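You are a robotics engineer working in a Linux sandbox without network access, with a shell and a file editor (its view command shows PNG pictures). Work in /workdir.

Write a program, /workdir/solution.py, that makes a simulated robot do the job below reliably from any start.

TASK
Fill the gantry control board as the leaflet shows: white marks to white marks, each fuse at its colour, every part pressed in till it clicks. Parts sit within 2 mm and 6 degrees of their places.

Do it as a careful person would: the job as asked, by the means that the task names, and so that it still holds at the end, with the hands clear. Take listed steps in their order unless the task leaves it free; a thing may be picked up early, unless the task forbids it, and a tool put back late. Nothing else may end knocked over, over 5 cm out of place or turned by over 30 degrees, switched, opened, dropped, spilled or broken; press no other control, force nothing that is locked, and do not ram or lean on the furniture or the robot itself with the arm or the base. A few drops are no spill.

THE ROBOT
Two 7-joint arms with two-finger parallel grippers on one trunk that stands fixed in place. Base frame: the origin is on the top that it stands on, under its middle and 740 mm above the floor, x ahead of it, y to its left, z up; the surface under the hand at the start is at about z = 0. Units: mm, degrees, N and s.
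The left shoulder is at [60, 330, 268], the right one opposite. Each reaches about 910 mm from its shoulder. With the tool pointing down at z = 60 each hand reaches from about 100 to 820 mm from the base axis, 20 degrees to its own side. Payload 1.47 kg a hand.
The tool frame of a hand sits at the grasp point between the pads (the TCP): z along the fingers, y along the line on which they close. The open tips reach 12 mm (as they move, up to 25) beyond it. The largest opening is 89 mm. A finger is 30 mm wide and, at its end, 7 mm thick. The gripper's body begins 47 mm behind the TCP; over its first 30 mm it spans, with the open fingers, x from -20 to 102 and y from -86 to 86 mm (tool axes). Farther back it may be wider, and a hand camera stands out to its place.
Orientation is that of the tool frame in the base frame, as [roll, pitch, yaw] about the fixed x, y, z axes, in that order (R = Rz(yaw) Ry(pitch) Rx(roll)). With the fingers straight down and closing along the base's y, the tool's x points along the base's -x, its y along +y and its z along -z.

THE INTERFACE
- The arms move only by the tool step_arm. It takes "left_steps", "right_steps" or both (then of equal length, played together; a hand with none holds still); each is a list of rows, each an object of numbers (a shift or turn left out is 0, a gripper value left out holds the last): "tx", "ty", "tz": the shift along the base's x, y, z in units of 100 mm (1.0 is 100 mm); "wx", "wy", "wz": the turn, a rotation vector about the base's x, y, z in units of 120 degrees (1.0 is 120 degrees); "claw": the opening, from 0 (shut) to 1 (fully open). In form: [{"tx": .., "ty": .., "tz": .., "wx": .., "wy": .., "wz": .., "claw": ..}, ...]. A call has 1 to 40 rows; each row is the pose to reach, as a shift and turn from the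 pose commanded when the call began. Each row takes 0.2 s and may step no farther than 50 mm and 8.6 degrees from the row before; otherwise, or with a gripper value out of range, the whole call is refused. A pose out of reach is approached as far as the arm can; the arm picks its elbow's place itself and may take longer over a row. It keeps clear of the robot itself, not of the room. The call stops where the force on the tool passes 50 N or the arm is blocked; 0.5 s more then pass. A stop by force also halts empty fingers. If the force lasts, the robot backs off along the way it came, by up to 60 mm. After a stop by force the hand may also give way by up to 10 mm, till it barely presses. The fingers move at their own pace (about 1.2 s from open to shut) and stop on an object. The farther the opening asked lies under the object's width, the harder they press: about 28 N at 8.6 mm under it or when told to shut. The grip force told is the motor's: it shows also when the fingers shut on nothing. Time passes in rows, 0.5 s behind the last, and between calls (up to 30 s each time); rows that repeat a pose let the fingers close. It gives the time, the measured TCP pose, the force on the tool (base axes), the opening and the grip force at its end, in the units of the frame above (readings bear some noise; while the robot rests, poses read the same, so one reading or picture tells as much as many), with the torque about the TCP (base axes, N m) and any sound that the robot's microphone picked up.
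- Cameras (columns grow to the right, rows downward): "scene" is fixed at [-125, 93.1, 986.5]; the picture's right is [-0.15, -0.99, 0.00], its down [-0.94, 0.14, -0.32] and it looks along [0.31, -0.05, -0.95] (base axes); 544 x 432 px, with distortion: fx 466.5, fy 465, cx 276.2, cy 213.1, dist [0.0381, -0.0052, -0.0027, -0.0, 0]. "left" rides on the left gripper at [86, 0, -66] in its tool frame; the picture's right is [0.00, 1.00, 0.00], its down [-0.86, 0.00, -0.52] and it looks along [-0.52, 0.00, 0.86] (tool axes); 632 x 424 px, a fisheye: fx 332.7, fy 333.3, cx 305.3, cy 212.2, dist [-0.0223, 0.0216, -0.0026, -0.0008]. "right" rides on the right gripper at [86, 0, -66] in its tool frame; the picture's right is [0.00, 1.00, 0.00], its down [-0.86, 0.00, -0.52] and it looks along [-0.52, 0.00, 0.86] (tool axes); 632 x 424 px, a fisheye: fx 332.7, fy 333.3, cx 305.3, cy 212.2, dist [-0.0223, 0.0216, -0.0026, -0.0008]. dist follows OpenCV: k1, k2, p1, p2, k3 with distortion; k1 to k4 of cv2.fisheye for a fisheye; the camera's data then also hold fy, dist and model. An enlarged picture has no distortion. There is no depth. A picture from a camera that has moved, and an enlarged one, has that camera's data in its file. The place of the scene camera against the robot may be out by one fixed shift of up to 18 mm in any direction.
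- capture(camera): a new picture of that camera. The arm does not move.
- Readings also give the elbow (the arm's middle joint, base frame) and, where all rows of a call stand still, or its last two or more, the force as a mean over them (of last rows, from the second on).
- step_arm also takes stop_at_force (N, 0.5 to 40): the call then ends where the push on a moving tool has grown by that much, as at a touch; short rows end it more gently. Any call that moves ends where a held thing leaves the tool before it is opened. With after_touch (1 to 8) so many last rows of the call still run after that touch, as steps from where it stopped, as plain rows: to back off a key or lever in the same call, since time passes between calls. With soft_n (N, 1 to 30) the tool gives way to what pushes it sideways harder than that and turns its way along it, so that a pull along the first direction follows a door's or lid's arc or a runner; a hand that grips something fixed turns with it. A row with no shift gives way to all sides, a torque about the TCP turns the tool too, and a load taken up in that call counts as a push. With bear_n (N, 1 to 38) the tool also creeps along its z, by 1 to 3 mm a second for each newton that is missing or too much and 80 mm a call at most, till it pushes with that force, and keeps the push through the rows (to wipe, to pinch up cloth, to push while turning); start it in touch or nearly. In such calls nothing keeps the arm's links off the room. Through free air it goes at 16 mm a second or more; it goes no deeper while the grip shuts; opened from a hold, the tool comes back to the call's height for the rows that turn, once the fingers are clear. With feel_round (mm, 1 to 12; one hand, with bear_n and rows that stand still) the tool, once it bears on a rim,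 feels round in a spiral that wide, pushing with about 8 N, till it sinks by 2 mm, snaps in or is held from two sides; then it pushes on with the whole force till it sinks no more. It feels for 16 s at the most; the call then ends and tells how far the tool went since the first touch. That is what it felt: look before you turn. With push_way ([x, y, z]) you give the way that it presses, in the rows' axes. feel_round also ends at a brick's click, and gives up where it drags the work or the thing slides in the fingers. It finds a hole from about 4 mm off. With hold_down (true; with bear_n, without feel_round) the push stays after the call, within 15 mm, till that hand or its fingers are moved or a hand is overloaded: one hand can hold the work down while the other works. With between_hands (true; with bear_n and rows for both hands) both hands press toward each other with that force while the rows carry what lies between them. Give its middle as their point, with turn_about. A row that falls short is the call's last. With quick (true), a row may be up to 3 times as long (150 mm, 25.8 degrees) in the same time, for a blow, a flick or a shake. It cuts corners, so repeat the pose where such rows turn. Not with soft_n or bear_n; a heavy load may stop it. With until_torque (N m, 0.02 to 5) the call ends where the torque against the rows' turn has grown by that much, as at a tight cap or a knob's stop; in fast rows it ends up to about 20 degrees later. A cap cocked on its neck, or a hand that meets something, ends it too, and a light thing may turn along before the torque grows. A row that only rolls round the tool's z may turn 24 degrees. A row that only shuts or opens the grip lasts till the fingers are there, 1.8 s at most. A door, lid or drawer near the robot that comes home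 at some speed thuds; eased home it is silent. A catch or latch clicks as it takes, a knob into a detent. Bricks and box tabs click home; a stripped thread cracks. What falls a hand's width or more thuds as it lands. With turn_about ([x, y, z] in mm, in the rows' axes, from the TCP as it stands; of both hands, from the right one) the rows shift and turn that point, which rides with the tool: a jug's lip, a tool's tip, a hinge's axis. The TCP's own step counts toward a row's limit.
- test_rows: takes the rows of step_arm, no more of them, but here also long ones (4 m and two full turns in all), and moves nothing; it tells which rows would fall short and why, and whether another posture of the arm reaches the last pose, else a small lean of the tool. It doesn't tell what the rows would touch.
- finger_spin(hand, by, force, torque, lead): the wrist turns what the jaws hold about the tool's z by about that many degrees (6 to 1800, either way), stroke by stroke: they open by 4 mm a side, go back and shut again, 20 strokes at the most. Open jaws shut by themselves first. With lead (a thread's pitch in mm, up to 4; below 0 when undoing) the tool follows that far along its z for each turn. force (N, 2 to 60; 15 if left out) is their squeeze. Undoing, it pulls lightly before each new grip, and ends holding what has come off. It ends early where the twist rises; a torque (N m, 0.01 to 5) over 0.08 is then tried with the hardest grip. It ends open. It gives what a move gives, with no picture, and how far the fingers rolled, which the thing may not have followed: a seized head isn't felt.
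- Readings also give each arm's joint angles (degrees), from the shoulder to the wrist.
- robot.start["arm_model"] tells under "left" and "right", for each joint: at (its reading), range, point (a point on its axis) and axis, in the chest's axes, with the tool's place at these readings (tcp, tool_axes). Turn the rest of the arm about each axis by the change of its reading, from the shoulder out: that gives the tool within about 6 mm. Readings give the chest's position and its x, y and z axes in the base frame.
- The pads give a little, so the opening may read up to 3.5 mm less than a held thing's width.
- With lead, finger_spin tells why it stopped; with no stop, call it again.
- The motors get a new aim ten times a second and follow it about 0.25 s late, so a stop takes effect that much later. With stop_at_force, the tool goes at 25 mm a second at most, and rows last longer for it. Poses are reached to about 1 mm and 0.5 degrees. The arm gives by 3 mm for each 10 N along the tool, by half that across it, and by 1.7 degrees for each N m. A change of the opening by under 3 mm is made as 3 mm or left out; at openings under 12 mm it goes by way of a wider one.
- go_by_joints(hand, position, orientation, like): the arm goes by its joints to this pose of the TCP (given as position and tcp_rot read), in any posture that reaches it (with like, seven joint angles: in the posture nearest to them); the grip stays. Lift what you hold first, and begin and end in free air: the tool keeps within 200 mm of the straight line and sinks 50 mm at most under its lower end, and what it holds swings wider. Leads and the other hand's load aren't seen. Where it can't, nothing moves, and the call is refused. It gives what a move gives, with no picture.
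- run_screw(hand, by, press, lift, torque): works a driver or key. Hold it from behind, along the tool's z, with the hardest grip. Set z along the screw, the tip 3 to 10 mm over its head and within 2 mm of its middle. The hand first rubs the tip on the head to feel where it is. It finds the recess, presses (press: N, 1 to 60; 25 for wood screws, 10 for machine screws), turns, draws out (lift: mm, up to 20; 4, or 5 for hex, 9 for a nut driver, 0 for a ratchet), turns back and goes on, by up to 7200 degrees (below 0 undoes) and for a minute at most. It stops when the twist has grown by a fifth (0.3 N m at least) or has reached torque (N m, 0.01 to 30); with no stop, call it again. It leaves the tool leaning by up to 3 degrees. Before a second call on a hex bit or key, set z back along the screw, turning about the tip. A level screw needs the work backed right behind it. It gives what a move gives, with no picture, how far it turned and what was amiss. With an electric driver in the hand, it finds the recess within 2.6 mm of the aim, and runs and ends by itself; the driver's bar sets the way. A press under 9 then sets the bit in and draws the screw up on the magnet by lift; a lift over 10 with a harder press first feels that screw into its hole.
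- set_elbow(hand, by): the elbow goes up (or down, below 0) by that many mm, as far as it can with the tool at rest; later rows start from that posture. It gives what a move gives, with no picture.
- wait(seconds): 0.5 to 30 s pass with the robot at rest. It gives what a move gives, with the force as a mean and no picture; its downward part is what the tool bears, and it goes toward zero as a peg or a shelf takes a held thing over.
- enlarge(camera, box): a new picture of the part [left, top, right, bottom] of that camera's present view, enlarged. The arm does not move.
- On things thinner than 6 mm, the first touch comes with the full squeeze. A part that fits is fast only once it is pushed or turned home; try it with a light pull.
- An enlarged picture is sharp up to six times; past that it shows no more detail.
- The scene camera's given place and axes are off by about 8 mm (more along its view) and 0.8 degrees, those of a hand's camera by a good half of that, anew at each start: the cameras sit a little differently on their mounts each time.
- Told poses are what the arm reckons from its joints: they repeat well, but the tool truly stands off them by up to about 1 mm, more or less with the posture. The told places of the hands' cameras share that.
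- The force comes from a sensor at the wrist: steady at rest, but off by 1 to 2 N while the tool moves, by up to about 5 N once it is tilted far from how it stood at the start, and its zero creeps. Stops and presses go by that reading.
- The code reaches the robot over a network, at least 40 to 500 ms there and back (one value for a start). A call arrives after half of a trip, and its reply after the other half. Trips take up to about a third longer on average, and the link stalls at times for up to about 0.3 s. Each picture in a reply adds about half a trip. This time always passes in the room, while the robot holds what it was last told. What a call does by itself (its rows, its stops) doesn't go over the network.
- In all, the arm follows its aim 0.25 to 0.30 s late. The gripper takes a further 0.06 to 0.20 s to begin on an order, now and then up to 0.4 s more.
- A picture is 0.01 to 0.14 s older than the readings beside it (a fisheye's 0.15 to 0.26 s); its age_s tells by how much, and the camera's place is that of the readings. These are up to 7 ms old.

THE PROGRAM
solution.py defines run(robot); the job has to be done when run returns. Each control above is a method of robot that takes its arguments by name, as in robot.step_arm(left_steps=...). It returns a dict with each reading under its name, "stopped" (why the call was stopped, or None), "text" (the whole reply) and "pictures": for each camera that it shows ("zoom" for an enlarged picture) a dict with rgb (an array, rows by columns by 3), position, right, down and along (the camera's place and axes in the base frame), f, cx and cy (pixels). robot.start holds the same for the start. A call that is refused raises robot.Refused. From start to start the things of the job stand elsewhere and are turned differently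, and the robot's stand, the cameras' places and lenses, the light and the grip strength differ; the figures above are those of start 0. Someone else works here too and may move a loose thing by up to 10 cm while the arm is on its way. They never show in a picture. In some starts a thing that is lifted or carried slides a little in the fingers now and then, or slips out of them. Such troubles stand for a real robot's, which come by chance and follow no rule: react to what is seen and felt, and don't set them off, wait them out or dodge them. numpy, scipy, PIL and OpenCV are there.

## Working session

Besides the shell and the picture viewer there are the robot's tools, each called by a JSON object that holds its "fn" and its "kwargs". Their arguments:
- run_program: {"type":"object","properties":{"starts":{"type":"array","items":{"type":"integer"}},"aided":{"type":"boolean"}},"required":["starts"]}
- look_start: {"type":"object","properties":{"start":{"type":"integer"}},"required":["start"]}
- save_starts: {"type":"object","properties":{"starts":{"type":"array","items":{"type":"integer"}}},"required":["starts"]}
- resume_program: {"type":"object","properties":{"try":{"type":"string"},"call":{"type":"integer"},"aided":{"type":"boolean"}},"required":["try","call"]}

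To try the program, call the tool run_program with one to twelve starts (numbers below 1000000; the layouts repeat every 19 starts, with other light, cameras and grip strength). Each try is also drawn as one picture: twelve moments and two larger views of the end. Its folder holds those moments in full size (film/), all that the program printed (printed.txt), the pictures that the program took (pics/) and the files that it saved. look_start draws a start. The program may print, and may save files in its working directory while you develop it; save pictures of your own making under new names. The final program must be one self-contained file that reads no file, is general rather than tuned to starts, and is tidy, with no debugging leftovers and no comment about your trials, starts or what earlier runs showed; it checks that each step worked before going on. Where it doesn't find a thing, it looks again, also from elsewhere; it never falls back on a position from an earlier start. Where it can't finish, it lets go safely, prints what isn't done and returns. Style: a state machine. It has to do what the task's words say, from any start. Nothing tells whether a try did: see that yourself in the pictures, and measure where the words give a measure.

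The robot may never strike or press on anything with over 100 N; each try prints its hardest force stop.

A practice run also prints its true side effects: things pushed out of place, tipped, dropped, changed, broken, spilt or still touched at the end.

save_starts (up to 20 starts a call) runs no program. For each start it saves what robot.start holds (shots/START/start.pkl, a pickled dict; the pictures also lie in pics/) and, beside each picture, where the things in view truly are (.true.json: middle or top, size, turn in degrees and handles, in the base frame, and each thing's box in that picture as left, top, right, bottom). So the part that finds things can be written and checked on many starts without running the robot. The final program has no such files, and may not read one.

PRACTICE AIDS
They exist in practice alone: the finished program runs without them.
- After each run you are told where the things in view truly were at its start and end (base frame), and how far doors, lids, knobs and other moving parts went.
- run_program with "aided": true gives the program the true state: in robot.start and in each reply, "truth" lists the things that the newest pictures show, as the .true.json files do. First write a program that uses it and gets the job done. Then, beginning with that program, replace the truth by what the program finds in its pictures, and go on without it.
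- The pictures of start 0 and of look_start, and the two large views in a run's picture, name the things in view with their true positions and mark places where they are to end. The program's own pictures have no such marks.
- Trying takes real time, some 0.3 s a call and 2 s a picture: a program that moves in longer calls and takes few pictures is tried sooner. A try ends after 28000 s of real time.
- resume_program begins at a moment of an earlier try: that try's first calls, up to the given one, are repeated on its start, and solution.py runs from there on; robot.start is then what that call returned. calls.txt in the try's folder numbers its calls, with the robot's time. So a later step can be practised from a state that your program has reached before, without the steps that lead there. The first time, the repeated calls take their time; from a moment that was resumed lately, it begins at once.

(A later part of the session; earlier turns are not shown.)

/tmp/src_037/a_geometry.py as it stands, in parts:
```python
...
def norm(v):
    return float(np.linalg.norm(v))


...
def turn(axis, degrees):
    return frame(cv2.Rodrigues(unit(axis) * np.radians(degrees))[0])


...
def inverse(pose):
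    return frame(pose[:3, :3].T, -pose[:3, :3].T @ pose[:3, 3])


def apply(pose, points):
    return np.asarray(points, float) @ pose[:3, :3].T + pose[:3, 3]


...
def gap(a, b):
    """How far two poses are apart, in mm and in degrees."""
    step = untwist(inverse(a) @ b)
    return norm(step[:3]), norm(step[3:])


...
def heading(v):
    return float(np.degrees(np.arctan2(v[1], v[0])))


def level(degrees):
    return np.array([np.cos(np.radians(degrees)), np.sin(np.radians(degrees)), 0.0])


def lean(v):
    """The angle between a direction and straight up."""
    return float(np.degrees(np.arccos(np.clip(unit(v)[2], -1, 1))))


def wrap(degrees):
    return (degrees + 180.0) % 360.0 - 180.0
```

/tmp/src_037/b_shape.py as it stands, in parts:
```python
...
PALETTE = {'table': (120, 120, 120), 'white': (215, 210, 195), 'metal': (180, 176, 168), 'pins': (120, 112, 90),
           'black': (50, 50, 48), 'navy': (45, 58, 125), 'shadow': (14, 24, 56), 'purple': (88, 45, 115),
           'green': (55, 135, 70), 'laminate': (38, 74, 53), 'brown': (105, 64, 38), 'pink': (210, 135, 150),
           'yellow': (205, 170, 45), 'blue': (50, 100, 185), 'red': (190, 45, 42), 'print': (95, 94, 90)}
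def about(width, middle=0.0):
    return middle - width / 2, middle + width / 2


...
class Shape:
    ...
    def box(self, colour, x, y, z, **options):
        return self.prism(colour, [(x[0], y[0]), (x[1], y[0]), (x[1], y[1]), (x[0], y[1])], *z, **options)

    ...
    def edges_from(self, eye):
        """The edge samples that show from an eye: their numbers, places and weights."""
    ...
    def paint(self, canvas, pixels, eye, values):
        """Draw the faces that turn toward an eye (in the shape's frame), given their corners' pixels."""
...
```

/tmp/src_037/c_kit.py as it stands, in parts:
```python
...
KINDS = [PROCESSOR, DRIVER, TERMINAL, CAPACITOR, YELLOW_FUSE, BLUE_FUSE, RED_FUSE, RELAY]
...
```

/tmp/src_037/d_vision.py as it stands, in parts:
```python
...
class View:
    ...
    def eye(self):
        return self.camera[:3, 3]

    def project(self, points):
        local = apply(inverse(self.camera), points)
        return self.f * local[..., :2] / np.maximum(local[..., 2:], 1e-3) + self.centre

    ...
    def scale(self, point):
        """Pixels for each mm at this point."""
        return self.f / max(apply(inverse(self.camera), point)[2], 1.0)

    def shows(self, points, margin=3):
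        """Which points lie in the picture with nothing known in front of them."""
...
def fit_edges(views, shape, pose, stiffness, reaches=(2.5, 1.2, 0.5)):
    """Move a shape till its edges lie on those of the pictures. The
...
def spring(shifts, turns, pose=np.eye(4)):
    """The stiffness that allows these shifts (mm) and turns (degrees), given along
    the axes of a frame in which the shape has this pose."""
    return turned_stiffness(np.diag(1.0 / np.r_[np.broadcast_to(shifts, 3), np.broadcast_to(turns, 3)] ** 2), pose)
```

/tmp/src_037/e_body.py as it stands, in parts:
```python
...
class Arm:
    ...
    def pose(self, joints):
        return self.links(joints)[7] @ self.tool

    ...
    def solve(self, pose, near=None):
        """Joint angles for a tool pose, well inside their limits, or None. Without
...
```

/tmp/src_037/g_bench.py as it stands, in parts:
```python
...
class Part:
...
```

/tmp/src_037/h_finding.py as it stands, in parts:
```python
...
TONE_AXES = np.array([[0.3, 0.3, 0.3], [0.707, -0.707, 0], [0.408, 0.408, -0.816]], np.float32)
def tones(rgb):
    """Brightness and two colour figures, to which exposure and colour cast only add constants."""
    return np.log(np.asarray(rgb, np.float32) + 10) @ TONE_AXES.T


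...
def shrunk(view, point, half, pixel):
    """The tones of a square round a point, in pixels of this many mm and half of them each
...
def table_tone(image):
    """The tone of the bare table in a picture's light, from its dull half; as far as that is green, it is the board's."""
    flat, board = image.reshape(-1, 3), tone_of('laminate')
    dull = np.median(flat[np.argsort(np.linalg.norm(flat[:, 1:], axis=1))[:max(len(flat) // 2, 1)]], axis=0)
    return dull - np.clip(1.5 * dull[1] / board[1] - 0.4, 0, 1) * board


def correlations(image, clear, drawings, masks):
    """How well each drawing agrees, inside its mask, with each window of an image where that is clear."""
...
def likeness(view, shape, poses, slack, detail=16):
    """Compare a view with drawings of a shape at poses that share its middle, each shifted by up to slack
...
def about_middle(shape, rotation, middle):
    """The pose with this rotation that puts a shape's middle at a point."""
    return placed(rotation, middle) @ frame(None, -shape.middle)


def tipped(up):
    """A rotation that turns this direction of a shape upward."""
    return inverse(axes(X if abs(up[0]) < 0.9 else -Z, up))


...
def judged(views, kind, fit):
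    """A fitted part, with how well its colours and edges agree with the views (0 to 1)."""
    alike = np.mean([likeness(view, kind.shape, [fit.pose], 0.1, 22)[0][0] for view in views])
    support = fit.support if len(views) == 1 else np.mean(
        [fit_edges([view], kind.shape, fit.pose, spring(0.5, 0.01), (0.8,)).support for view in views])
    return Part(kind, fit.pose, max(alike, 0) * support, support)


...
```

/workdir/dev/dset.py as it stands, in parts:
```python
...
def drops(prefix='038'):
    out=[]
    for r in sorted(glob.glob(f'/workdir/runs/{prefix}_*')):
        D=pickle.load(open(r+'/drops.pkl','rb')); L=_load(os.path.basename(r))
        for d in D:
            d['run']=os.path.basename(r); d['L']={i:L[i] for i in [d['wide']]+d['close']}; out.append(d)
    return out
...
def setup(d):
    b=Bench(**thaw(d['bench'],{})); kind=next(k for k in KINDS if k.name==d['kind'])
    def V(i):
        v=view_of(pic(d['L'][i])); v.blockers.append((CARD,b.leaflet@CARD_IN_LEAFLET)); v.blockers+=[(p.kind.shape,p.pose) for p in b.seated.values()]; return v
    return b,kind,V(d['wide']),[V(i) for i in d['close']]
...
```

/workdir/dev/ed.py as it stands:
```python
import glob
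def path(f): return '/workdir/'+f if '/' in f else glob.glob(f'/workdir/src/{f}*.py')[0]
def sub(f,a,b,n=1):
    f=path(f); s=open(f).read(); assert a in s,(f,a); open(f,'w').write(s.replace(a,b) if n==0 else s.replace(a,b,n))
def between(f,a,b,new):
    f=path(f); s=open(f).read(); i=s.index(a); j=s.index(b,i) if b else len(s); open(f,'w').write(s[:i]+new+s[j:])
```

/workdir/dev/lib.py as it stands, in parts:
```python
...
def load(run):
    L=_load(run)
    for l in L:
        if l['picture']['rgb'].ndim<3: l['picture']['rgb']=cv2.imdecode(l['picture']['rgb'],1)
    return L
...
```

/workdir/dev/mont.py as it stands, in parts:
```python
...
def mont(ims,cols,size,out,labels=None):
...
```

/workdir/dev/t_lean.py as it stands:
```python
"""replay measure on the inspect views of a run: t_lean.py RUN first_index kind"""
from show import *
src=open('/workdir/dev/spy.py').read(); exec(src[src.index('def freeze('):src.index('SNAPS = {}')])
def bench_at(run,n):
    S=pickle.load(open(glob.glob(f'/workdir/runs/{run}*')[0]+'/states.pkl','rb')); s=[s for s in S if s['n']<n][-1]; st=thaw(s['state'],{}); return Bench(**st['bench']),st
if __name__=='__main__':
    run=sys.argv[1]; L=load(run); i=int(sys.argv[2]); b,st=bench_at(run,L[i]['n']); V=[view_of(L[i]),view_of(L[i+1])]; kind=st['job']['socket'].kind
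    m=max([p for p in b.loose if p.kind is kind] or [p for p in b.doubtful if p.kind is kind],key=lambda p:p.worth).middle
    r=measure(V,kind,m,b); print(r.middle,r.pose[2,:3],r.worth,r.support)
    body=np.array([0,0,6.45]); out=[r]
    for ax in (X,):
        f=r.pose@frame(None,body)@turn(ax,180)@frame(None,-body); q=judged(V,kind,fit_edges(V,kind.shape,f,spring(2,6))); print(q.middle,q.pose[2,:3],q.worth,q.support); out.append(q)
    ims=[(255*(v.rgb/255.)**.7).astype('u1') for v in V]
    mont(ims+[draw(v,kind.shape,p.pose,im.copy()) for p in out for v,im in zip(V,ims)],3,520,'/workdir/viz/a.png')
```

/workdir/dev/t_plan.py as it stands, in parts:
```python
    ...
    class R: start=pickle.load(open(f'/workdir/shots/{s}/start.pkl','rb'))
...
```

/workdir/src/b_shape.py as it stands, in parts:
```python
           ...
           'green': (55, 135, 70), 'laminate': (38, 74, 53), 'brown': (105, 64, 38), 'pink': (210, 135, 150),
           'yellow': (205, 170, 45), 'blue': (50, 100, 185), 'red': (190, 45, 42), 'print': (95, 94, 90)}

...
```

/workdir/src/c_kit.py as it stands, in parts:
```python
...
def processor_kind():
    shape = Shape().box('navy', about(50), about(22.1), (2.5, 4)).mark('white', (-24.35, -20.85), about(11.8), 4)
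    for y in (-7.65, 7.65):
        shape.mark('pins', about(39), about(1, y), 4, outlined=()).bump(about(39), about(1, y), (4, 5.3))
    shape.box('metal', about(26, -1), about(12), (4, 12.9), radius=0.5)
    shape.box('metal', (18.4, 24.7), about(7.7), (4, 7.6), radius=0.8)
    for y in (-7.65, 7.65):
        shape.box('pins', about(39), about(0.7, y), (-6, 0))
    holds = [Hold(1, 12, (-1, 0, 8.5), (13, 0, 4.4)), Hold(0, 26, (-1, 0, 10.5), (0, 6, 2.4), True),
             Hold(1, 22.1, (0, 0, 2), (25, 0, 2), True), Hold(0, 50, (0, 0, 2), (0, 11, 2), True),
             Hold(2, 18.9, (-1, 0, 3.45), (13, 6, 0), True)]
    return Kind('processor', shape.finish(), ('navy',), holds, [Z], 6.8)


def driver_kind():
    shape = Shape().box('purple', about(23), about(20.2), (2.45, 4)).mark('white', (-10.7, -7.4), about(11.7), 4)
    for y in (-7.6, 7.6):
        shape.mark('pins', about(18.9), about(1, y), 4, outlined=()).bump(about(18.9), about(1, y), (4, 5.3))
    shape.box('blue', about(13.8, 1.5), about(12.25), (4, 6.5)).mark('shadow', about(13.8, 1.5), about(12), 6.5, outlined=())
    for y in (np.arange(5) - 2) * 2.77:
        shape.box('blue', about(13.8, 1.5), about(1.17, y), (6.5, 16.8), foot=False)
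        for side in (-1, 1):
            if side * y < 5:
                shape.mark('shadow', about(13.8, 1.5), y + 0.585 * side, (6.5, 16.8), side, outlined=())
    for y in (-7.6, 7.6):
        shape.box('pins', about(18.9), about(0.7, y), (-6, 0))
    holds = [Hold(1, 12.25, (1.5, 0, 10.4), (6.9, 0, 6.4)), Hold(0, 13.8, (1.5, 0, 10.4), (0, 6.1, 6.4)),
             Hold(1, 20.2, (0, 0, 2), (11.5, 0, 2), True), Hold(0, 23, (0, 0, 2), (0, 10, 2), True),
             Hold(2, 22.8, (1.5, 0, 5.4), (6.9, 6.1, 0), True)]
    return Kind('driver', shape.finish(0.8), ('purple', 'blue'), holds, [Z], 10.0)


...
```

View /workdir/viz/a.png

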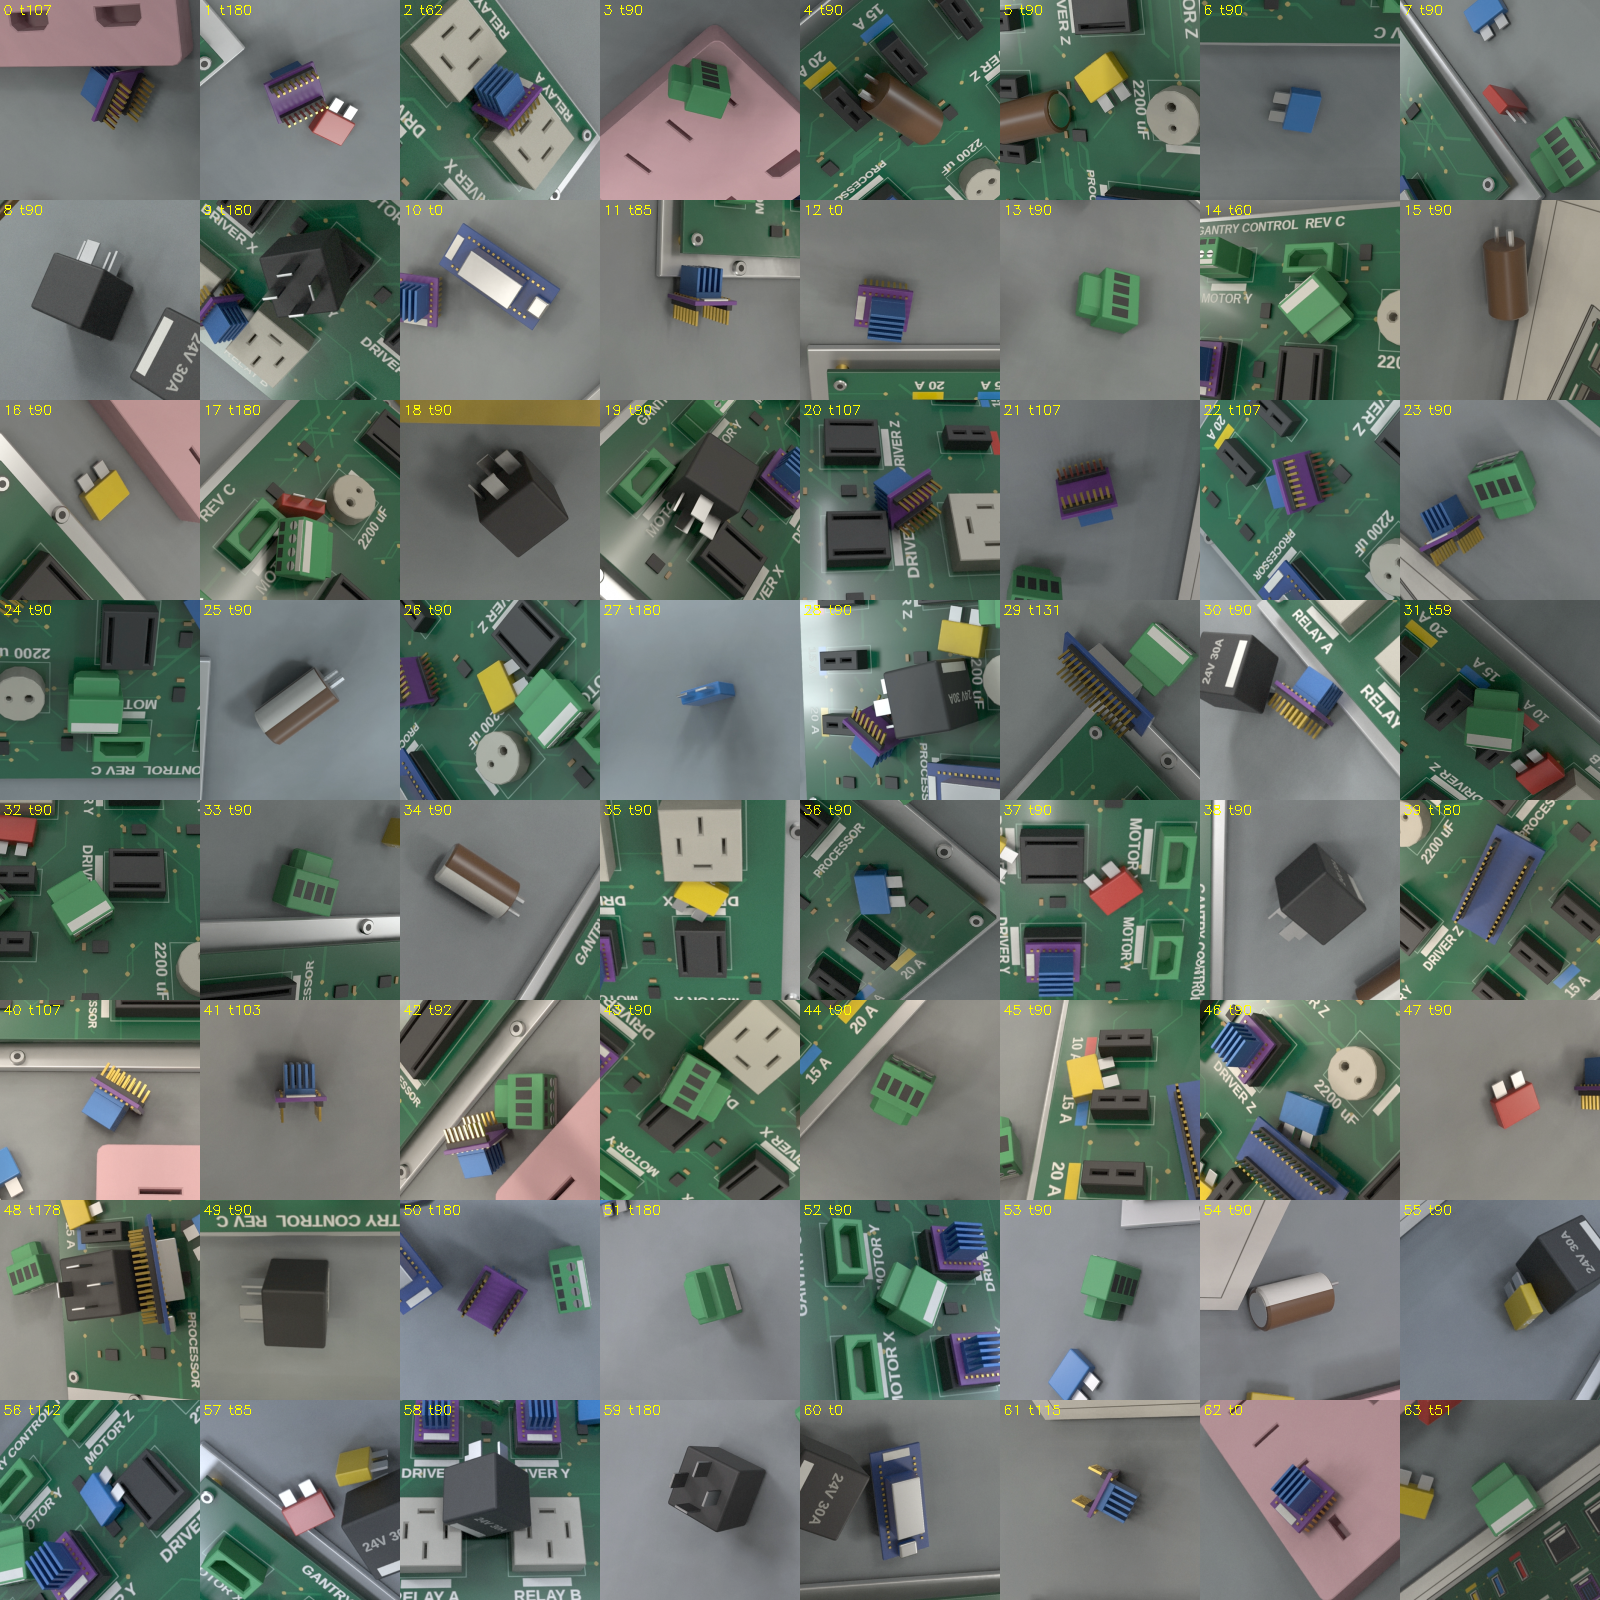

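View /workdir/viz/b.png

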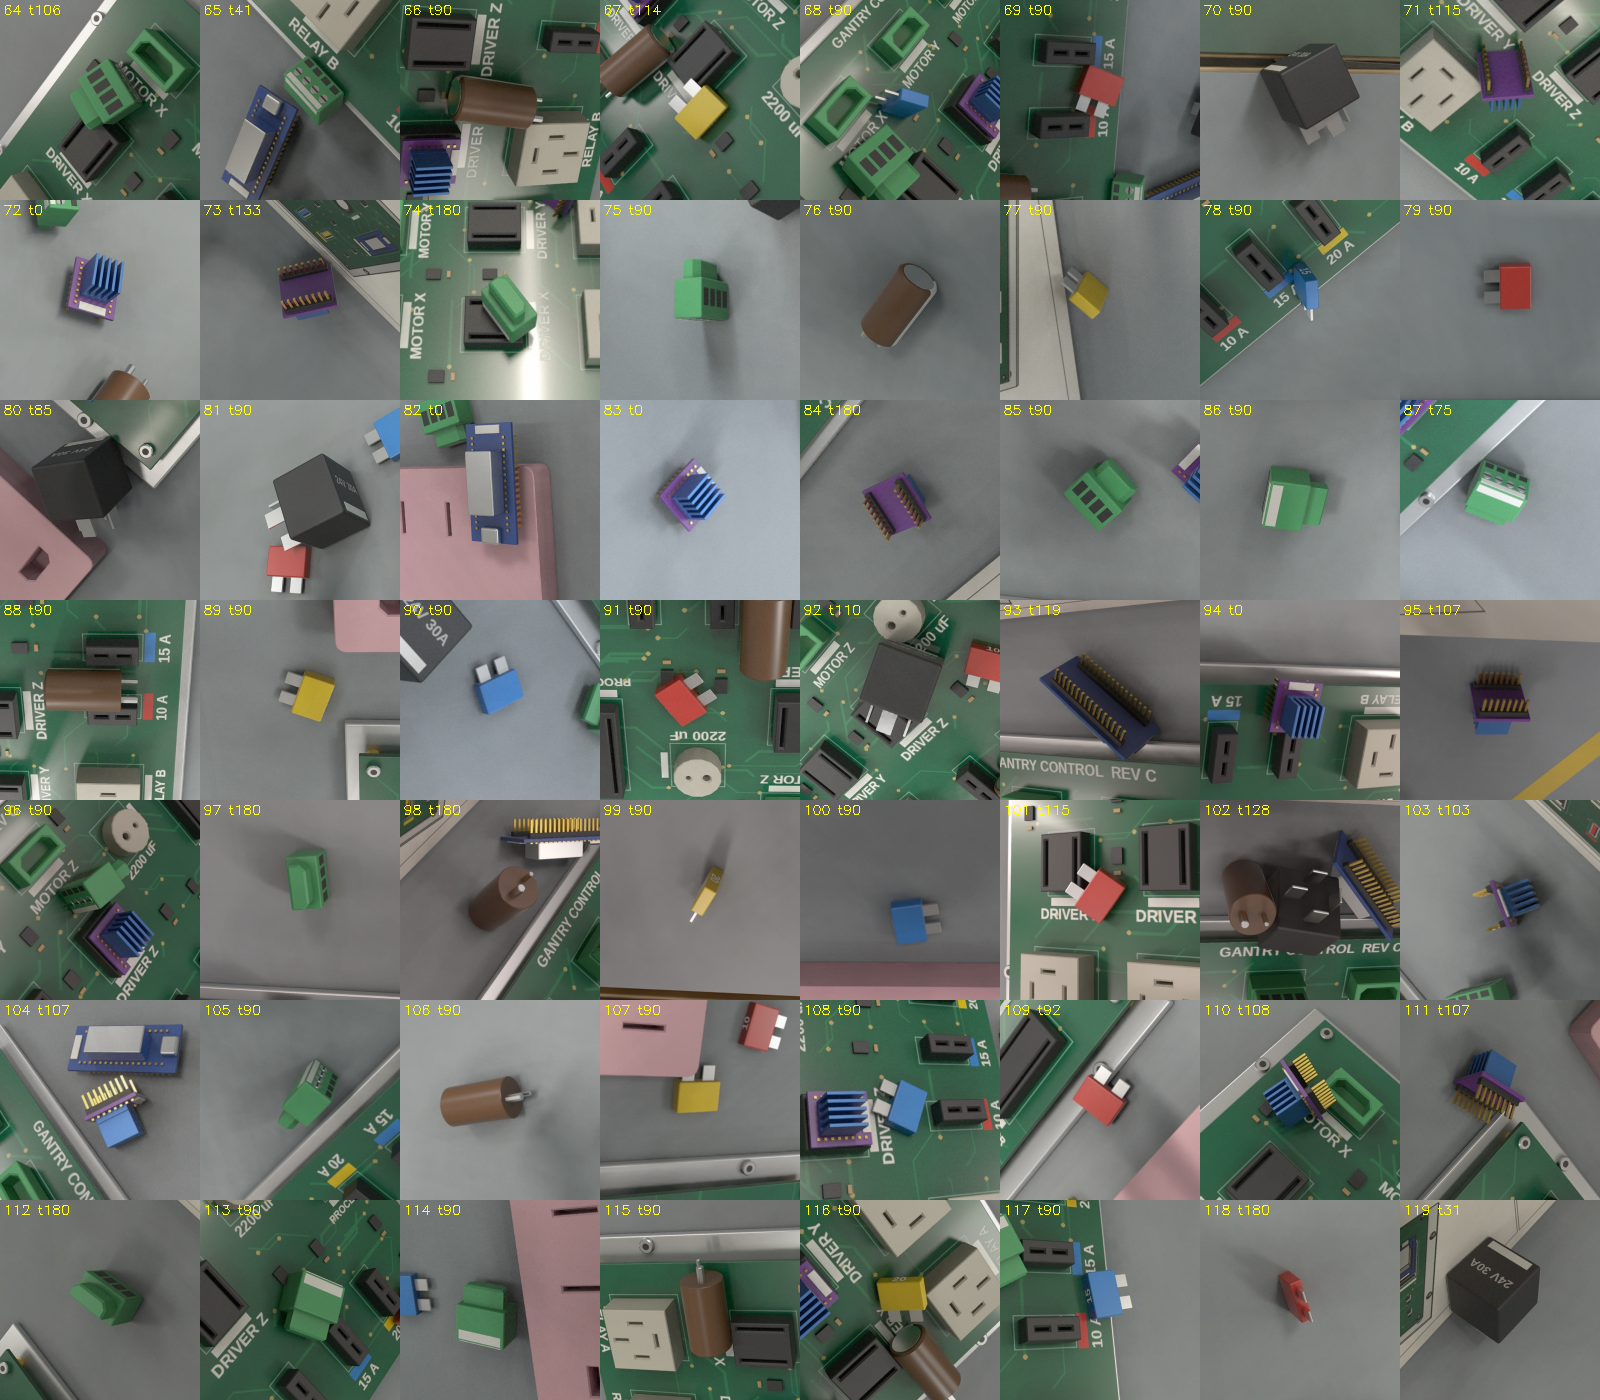

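```bash
cd /workdir/dev; cat > t_drop.py <<'E'
"""t_drop.py 'indices' 'expr' : measure on the drop dataset"""
import os; os.environ['OMP_NUM_THREADS']=os.environ['OPENBLAS_NUM_THREADS']='1'
from dset import *
cv2.setNumThreads(1)
def error(d,p):
    t=d['truth']; e=norm(p.middle-t['centre']); tilt=abs(lean(p.pose[:3,2])-t['tilt']); x=-p.pose[:3,1]
    yaw=0 if abs(x[2])>0.9 else min(abs(wrap(heading(x)-t['yaw']+a)) for a in p.kind.turns)
    return e,tilt,yaw
def right(d,p): 
    e,tilt,yaw=error(d,p); return e<3 and tilt<9 and (yaw<12 or p.kind.round and yaw<40)
def one(a):
    i,expr=a; d=D[i]; b,kind,W,V=setup(d); guess=d['guess']; t0=time.process_time()
    p=eval(expr,globals(),locals()); dt=time.process_time()-t0
    return i,p and (p.pose,p.worth,p.support),dt
D=pickle.load(open('/tmp/drops.pkl','rb'))
if __name__=='__main__':
    import multiprocessing as mp
    I=list(eval(sys.argv[1])); R=mp.Pool(2).map(one,[(i,sys.argv[2]) for i in I],1); n=[0,0,0]
    for i,r,dt in R:
        d=D[i]; kind=next(k for k in KINDS if k.name==d['kind']); p=r and Part(kind,*r); ok=bool(p) and right(d,p); n[0 if ok else 1 if p else 2]+=1
        if not ok or len(sys.argv)>3: print(i,d['kind'],'tilt',d['truth']['tilt'],'z',d['truth']['centre'][2],'OK' if ok else 'WRONG' if p else 'none',p and (np.round(error(d,p),1),round(p.worth,2),round(p.support,2)))
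    print('right/wrong/none',n,'time',np.mean([r[2] for r in R])); pickle.dump(R,open('/tmp/R.pkl','wb'))
E
time python t_drop.py 'range(120)' 'measure(V[1:3],kind,guess,b)'
```

```text
15 capacitor tilt 90 z 9.0 WRONG (array([  0.3,   0.4, 179.8]), np.float64(0.48), np.float64(0.71))
19 relay tilt 90 z 26.0 none None
28 relay tilt 90 z 26.0 none None
32 terminal block tilt 90 z 19.0 none None
39 processor tilt 180 z 22.0 none None
41 driver tilt 103 z 11.0 none None
43 terminal block tilt 90 z 23.0 none None
48 relay tilt 178 z 38.0 none None
55 yellow fuse tilt 90 z 10.0 none None
58 relay tilt 90 z 33.0 none None
59 relay tilt 180 z 18.0 WRONG (array([ 1. ,  0.1, 89.9]), np.float64(0.55), np.float64(0.7))
70 relay tilt 90 z 14.0 none None
71 driver tilt 115 z 22.0 none None
74 terminal block tilt 180 z 32.0 none None
92 relay tilt 110 z 31.0 none None
93 processor tilt 119 z 10.0 none None
96 terminal block tilt 90 z 23.0 none None
102 relay tilt 128 z 21.0 none None
104 driver tilt 107 z 9.0 none None
118 red fuse tilt 180 z 10.0 WRONG (array([  7.6, 179.6,   0.2]), np.float64(0.61), np.float64(0.82))
119 relay tilt 31 z 20.0 none None
right/wrong/none [99, 3, 18] time 1.1231272004416666
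real	1m10.809s
user	2m17.175s
sys	0m1.886s
```

```bash
cd /workdir/dev; cat > mk_true.py <<'E'
from t_drop import *
def true_pose(i):
    d=D[i]; b,kind,W,V=setup(d); t=d['truth']; S=kind.shape; c=[]
    for pitch in range(-90,91,6):
        for roll in range(-180,180,3):
            R=turn(Z,t['yaw'])@turn(Y,pitch)@turn(X,roll)@turn(Z,90)
            if abs(lean(R[:3,2])-t['tilt'])<2.6: c.append(R)
    for pitch in (-90,90):
        if abs(t['tilt']-90)<8: c+=[turn(Z,a)@turn(Y,pitch)@turn(Z,90) for a in range(0,360,8)]
    poses=[about_middle(S,R,t['centre']) for R in c]
    s=sum(likeness(v,S,poses,1.5,18)[0] for v in V); tried=[];fits=[]
    for j in np.argsort(-s):
        if len(tried)<24 and all(gap(c[j],o)[1]>9 for o in tried):
            tried.append(c[j]); f=fit_edges(V,S,poses[j],spring(1.5,5),(2,1.2,.8,.5)); p=Part(kind,f.pose,f.support,f.support)
            fits.append((f.support-.2*(not right(d,p)),f))
    f=max(fits,key=lambda f:f[0])[1]; p=judged(V,kind,f)
    return p.pose,p.worth,p.support
if __name__=='__main__':
    import multiprocessing as mp
    R=mp.Pool(2).map(true_pose,range(len(D)),1)
    for i,(d,r) in enumerate(zip(D,R)):
        p=Part(next(k for k in KINDS if k.name==d['kind']),*r); d['pose']=r[0]
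        if not right(d,p) or p.support<.6 or p.worth<.3: print(i,d['kind'],np.round(error(d,p),1),round(p.worth,2),round(p.support,2))
    pickle.dump(D,open('/tmp/drops.pkl','wb'))
    for k in KINDS: print(k.name,np.percentile([r[1] for d,r in zip(D,R) if d['kind']==k.name],[0,10,50]),np.percentile([r[2] for d,r in zip(D,R) if d['kind']==k.name],[0,10,50]))
E
time python mk_true.py
```

```text
39 processor [0.3 1.6 0.3] 0.28 0.61
41 driver [0.7 1.4 1.8] 0.37 0.52
43 terminal block [1.1 0.7 0. ] 0.24 0.84
48 relay [0.8 0.4 0.3] 0.24 0.77
93 processor [1.3 0.5 0.7] 0.39 0.58
94 driver [1.  5.1 0.8] 0.39 0.57
processor [0.28 0.33 0.51] [0.58 0.6  0.74]
driver [0.37 0.4  0.51] [0.52 0.66 0.73]
terminal block [0.24 0.38 0.57] [0.63 0.73 0.81]
capacitor [0.34 0.42 0.57] [0.79 0.81 0.84]
yellow fuse [0.32 0.54 0.62] [0.7  0.73 0.76]
blue fuse [0.31 0.43 0.58] [0.68 0.71 0.78]
red fuse [0.52 0.56 0.61] [0.77 0.77 0.82]
relay [0.24 0.35 0.49] [0.76 0.76 0.84]
real	1m38.024s
user	3m11.263s
sys	0m2.097s
```

```bash
cd /workdir/dev; cat > sh_d.py <<'E'
"""sh_d.py 'indices' [R]: the true (or last measured) pose drawn over the close views"""
from t_drop import *
I=list(eval(sys.argv[1])); R={r[0]:r[1] for r in pickle.load(open('/tmp/R.pkl','rb'))} if len(sys.argv)>2 else {}
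ims=[];lab=[]
for i in I:
    d=D[i]; b,kind,W,V=setup(d); pose=R[i][0] if R.get(i) else d['pose']
    for v in V:
        c=v.project(apply(d['pose'],kind.shape.middle)); h=int(v.scale(apply(d['pose'],kind.shape.middle))*(kind.shape.span+6)); im=gam(v); k=400/(2*h)
        im=cv2.warpAffine(im,np.array([[k,0,200-k*c[0]],[0,k,200-k*c[1]]]),(400,400),flags=cv2.INTER_CUBIC)
        _,p,w=kind.shape.edges_from(apply(inverse(pose),v.eye)); P=apply(pose,p)
        for u in (v.project(P[v.shows(P)])-c)*k+200: cv2.circle(im,tuple(np.round(u*16).astype(int).tolist()),16,(255,255,0),-1,cv2.LINE_AA,4)
        ims.append(im); lab.append(str(i))
mont(ims,4,400,'/workdir/viz/a.png',lab)
E
python sh_d.py '[39,41,93,48]'
```

```text
(no output)
```

View /workdir/viz/a.png

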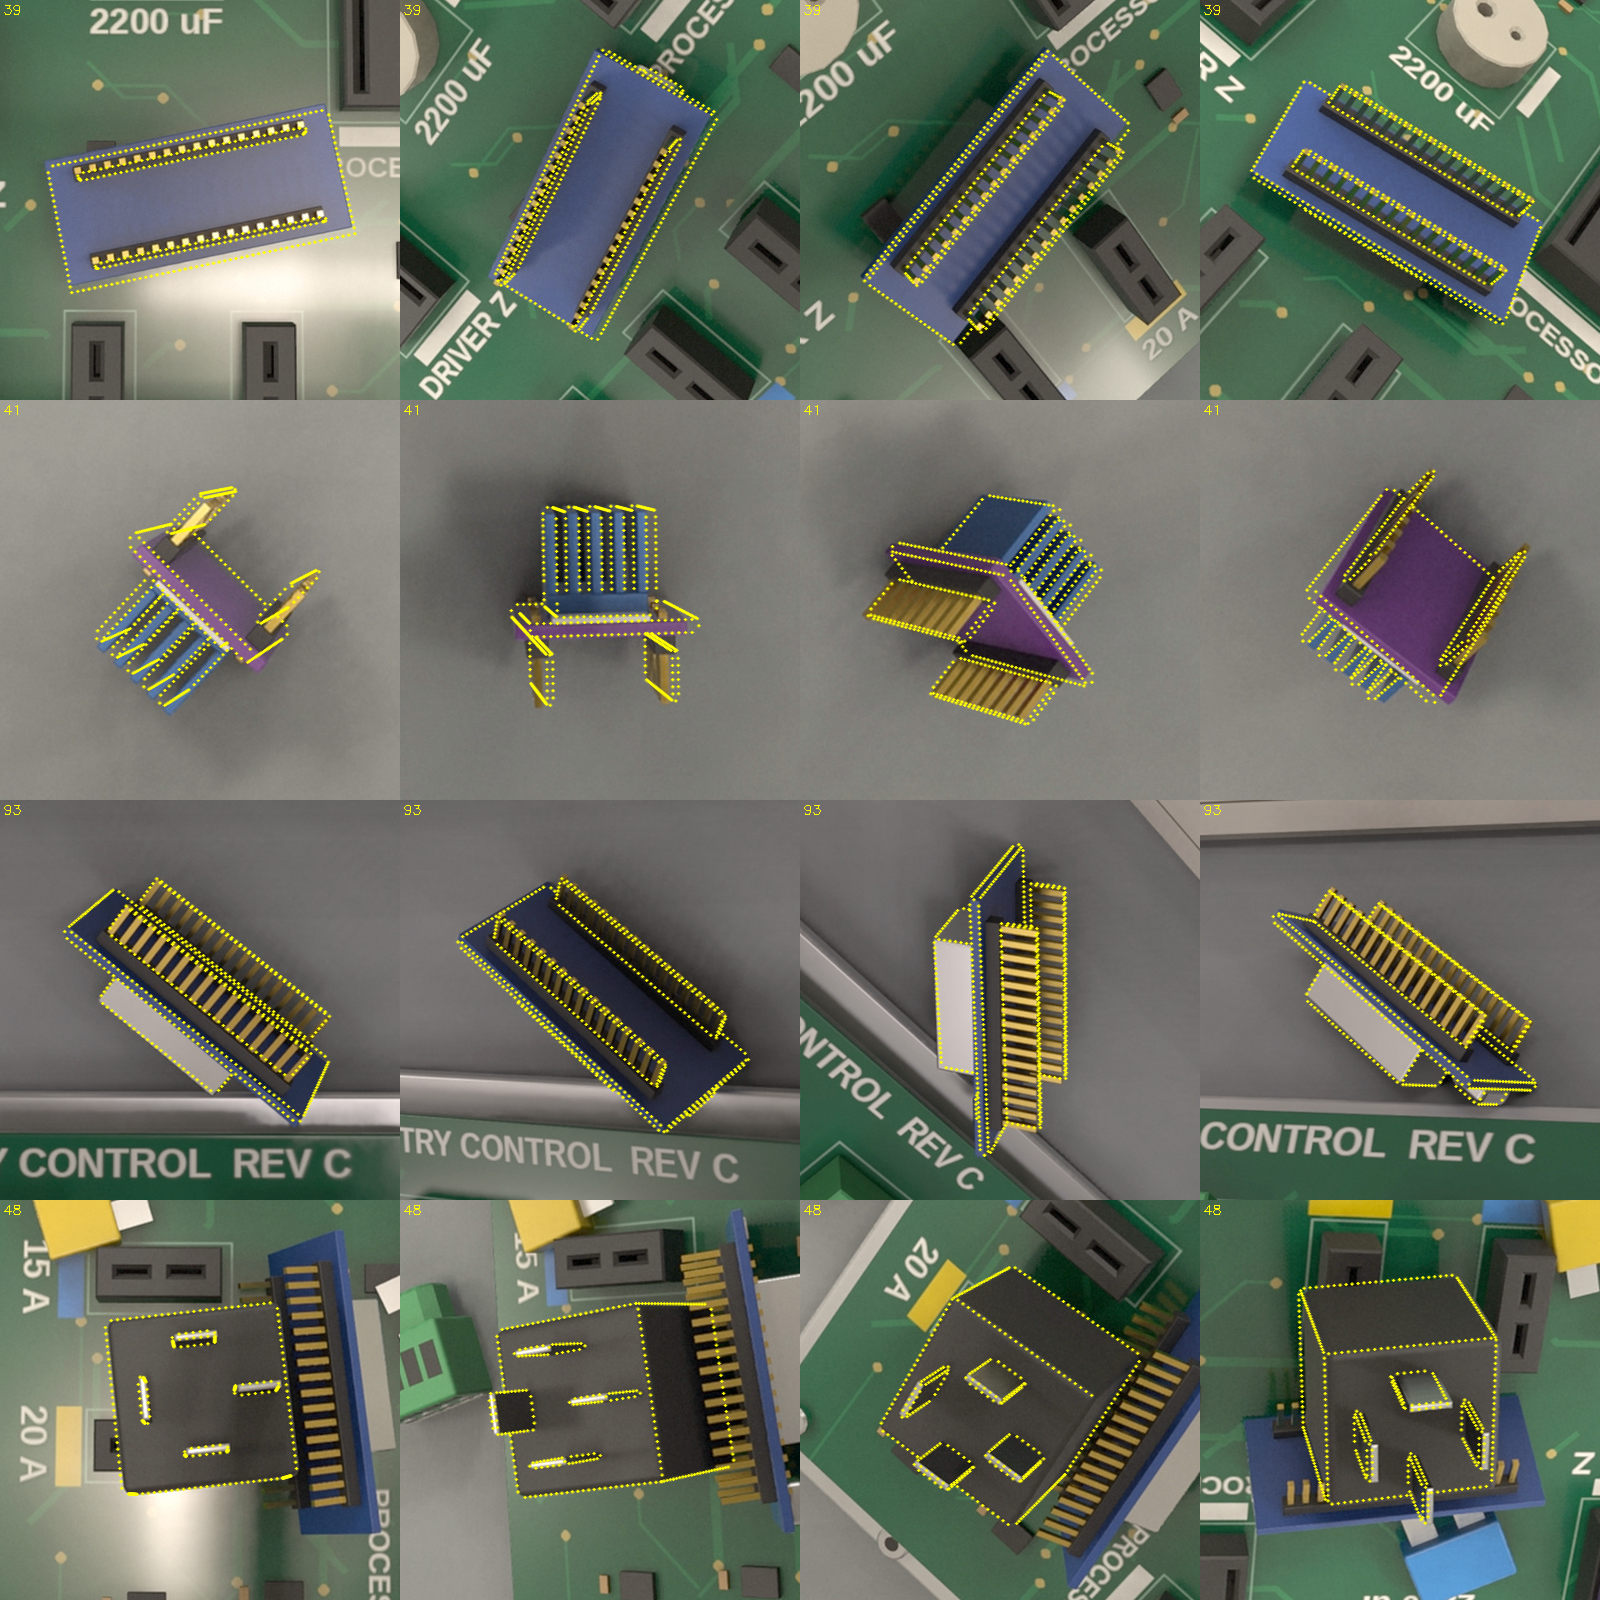

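```bash
cd /workdir/dev; python - <<'E'
from ed import *
sub('c',"""        shape.box('pins', about(39), about(0.7, y), (-6, 0))""","""        shape.box('black', about(40.6), about(2.5, y), (0, 2.5)).box('gold', about(39), about(0.7, y), (-6, 0))""")
sub('c',"""        shape.box('pins', about(18.9), about(0.7, y), (-6, 0))""","""        shape.box('black', about(20.3), about(2.5, y), (0, 2.45)).box('gold', about(18.9), about(0.7, y), (-6, 0))""")
sub('b',"""'print': (95, 94, 90)}""","""'print': (95, 94, 90),
           'gold': (135, 105, 60)}""")
E
cat > e1.py <<'E'
from t_drop import *
def grads(img,eps):
    """img (...,h,w,3) tones -> doubled-angle unit gradients"""
    gy,gx=np.gradient(img,axis=(-3,-2)); a=(gx*gx-gy*gy).sum(-1); b=2*(gx*gy).sum(-1); m=(gx*gx+gy*gy).sum(-1)+eps**2
    return np.stack([a/m,b/m],-1)
def maps(view, shape, poses, slack, detail=16):
    middle, pixel = apply(poses[0], shape.middle), shape.span / detail
    half, reach, step = int(detail) + 3, int(np.ceil(slack / pixel)), view.scale(middle) * pixel
    size, centre = 2 * half + 1, view.project(middle)
    image, clear = shrunk(view, middle, half + reach, pixel)
    outside = clear > 0
    outside[2:-2, 2:-2] = False
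    rim = image[outside] if outside.any() else image[0]
    table = table_tone(rim)
    ground = np.exp(np.linalg.solve(TONE_AXES, np.median(rim, axis=0) - table + tones(PALETTE['table']))) - 10
    blank = np.tile(np.r_[np.maximum(ground, 0), 0].astype(np.float32), (4 * size, 4 * size, 1))
    drawings, masks = [], []
    for pose in poses:
        shade = 0.7 + 0.3 * np.maximum(shape.face_normals @ pose[2, :3], -0.5)
        values = np.c_[shape.face_colours * shade[:, None], np.ones(len(shade))].tolist()
        pixels = 4 * ((view.project(apply(pose, shape.face_corners)) - centre) / step + half) + 1.5
        canvas = shape.paint(blank.copy(), pixels, apply(inverse(pose), view.eye), values)
        canvas = cv2.GaussianBlur(cv2.resize(canvas, (size, size), interpolation=cv2.INTER_AREA), (3, 3), 0.55)
        drawings.append(tones(canvas[..., :3]).reshape(-1, 3))
        masks.append(np.minimum(cv2.blur(canvas[..., 3], (7, 7)) * 3, 1).ravel())
    drawings=np.array(drawings); masks=np.array(masks)
    ncc = correlations(image - table, clear, drawings, masks)
    out=[ncc]
    for e1,e2 in ((.03,.04),(.06,.04)):
        G=grads(image,e1)*clear[...,None]; T=grads(drawings.reshape(-1,size,size,3),e2).transpose(0,3,1,2).reshape(len(masks),-1)
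        Wn=np.lib.stride_tricks.sliding_window_view(G,(size,size),(0,1)).reshape(len(ncc),-1)
        num=Wn@T.T; tt=(T*T).sum(1)
        gg=np.lib.stride_tricks.sliding_window_view((G*G).sum(2),(size,size)).reshape(len(ncc),-1)@masks.T
        out+=[num/tt, num/np.sqrt(tt*gg+1e-6)]
    return np.array(out).reshape(len(out),2*reach+1,2*reach+1,-1),centre,step,reach
def rots(kind,n=70,da=20):
    ups = [level(137.5 * i) * np.sqrt(1 - z * z) + z * Z for i, z in enumerate(np.linspace(-0.98, 0.98, n))]
    ups=[*np.eye(3),*-np.eye(3)]+[u for u in ups if np.abs(u).max()<.97]
    return [turn(Z, a) @ tipped(up) for up in ups if len(kind.turns) == 1 or up[1] > -0.1 for a in range(0, 360, da)]
def sym_gap(kind,a,b):
    if kind.round: return np.degrees(np.arccos(np.clip(a[:3,2]@b[:3,2],-1,1)))
    return min(gap(a@turn(Z,t),b)[1] for t in kind.turns)
COMB={'ncc':(1,0,0,0,0),'g1':(0,1,0,0,0),'g1n':(0,0,1,0,0),'g2':(0,0,0,1,0),'g2n':(0,0,0,0,1),'ncc+g1n':(1,0,1,0,0),'ncc+2g1n':(1,0,2,0,0),'ncc+g1':(1,1,0,0,0),'ncc+2g2n':(1,0,0,0,2)}
def job(i):
    d=D[i]; b,kind,W,V=setup(d); S=kind.shape; R=rots(kind); g=d['guess']; t0=time.process_time()
    grid=g+np.stack(np.meshgrid(*3*[np.arange(-12,12.1,1.5)]),-1).reshape(-1,3); grid=grid[np.linalg.norm(grid-g,axis=1)<13]
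    per=[]
    for v in V:
        m,c,st,r=maps(v,S,[about_middle(S,q,g) for q in R],13,13); ij=np.clip(np.round((v.project(grid)-c)/st).astype(int)+r,0,2*r)
        per.append(m[:,ij[:,1],ij[:,0]])
    res={}; near=np.array([sym_gap(kind,q,d['pose']) for q in R])
    for vs in ((1,2),(1,2,3)):
        tot=sum(per[k] for k in vs)
        for name,w in COMB.items():
            s=np.tensordot(np.array(w,np.float32),tot,1); best=s.max(0); pos=grid[s.argmax(0)]; tried=[]; rank=99
            for j in np.argsort(-best)[:400]:
                if all(sym_gap(kind,R[j],R[o])>25 for o in tried):
                    tried.append(j)
                    if near[j]<26 and norm(pos[j]-apply(d['pose'],S.middle))<5: rank=len(tried); break
                    if len(tried)>30: break
            res[vs,name]=rank
    return res,time.process_time()-t0
if __name__=='__main__':
    import multiprocessing as mp
    I=list(eval(sys.argv[1])); R=mp.Pool(2).map(job,I,1); print(np.mean([r[1] for r in R]))
    for k in R[0][0]:
        a=np.array([r[0][k] for r in R]); print(k,[(a<=n).sum() for n in (1,2,4,8,16,30)],[(I[j],int(a[j])) for j in np.flatnonzero(a>4)])
E
time python e1.py 'range(120)'
```

```text
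2.8118370687666667
((1, 2), 'ncc') [np.int64(69), np.int64(95), np.int64(101), np.int64(106), np.int64(108), np.int64(110)] [(9, 99), (19, 99), (25, 99), (28, 99), (29, 11), (43, 99), (46, 18), (48, 99), (55, 7), (58, 99), (59, 19), (65, 5), (70, 6), (74, 9), (92, 6), (96, 5), (102, 99), (113, 99), (119, 99)]
((1, 2), 'g1') [np.int64(97), np.int64(106), np.int64(112), np.int64(116), np.int64(119), np.int64(119)] [(17, 5), (49, 5), (59, 9), (64, 5), (70, 10), (92, 5), (102, 99), (119, 12)]
((1, 2), 'g1n') [np.int64(97), np.int64(108), np.int64(116), np.int64(118), np.int64(119), np.int64(120)] [(49, 5), (70, 16), (92, 5), (102, 27)]
((1, 2), 'g2') [np.int64(100), np.int64(106), np.int64(114), np.int64(116), np.int64(119), np.int64(119)] [(49, 5), (59, 9), (70, 9), (92, 5), (102, 99), (119, 9)]
((1, 2), 'g2n') [np.int64(98), np.int64(106), np.int64(116), np.int64(118), np.int64(119), np.int64(120)] [(49, 5), (64, 7), (70, 13), (102, 19)]
((1, 2), 'ncc+g1n') [np.int64(96), np.int64(109), np.int64(114), np.int64(117), np.int64(117), np.int64(117)] [(19, 99), (25, 99), (49, 5), (59, 6), (70, 6), (102, 99)]
((1, 2), 'ncc+2g1n') [np.int64(98), np.int64(108), np.int64(116), np.int64(118), np.int64(118), np.int64(118)] [(25, 99), (49, 5), (70, 8), (102, 99)]
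((1, 2), 'ncc+g1') [np.int64(97), np.int64(109), np.int64(113), np.int64(116), np.int64(118), np.int64(118)] [(25, 99), (49, 5), (59, 10), (70, 6), (102, 99), (118, 6), (119, 11)]
((1, 2), 'ncc+2g2n') [np.int64(97), np.int64(108), np.int64(116), np.int64(118), np.int64(118), np.int64(118)] [(25, 99), (49, 5), (70, 6), (102, 99)]
((1, 2, 3), 'ncc') [np.int64(80), np.int64(101), np.int64(104), np.int64(109), np.int64(110), np.int64(112)] [(9, 99), (19, 99), (25, 99), (28, 99), (43, 99), (46, 25), (48, 99), (49, 5), (55, 7), (58, 99), (59, 6), (70, 7), (80, 99), (92, 7), (102, 28), (113, 11)]
((1, 2, 3), 'g1') [np.int64(97), np.int64(110), np.int64(117), np.int64(120), np.int64(120), np.int64(120)] [(49, 5), (59, 8), (70, 5)]
((1, 2, 3), 'g1n') [np.int64(99), np.int64(112), np.int64(117), np.int64(120), np.int64(120), np.int64(120)] [(49, 5), (59, 5), (70, 7)]
((1, 2, 3), 'g2') [np.int64(98), np.int64(110), np.int64(117), np.int64(120), np.int64(120), np.int64(120)] [(49, 5), (59, 8), (70, 5)]
((1, 2, 3), 'g2n') [np.int64(99), np.int64(111), np.int64(117), np.int64(120), np.int64(120), np.int64(120)] [(49, 5), (59, 5), (70, 7)]
((1, 2, 3), 'ncc+g1n') [np.int64(99), np.int64(112), np.int64(116), np.int64(119), np.int64(119), np.int64(119)] [(19, 99), (46, 6), (49, 5), (59, 5)]
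((1, 2, 3), 'ncc+2g1n') [np.int64(99), np.int64(112), np.int64(117), np.int64(120), np.int64(120), np.int64(120)] [(49, 5), (59, 5), (92, 5)]
((1, 2, 3), 'ncc+g1') [np.int64(98), np.int64(110), np.int64(115), np.int64(118), np.int64(118), np.int64(119)] [(19, 99), (48, 25), (49, 5), (59, 7), (92, 5)]
((1, 2, 3), 'ncc+2g2n') [np.int64(99), np.int64(111), np.int64(118), np.int64(120), np.int64(120), np.int64(120)] [(49, 5), (59, 5)]
real	3m3.140s
user	5m17.209s
sys	0m35.171s
```

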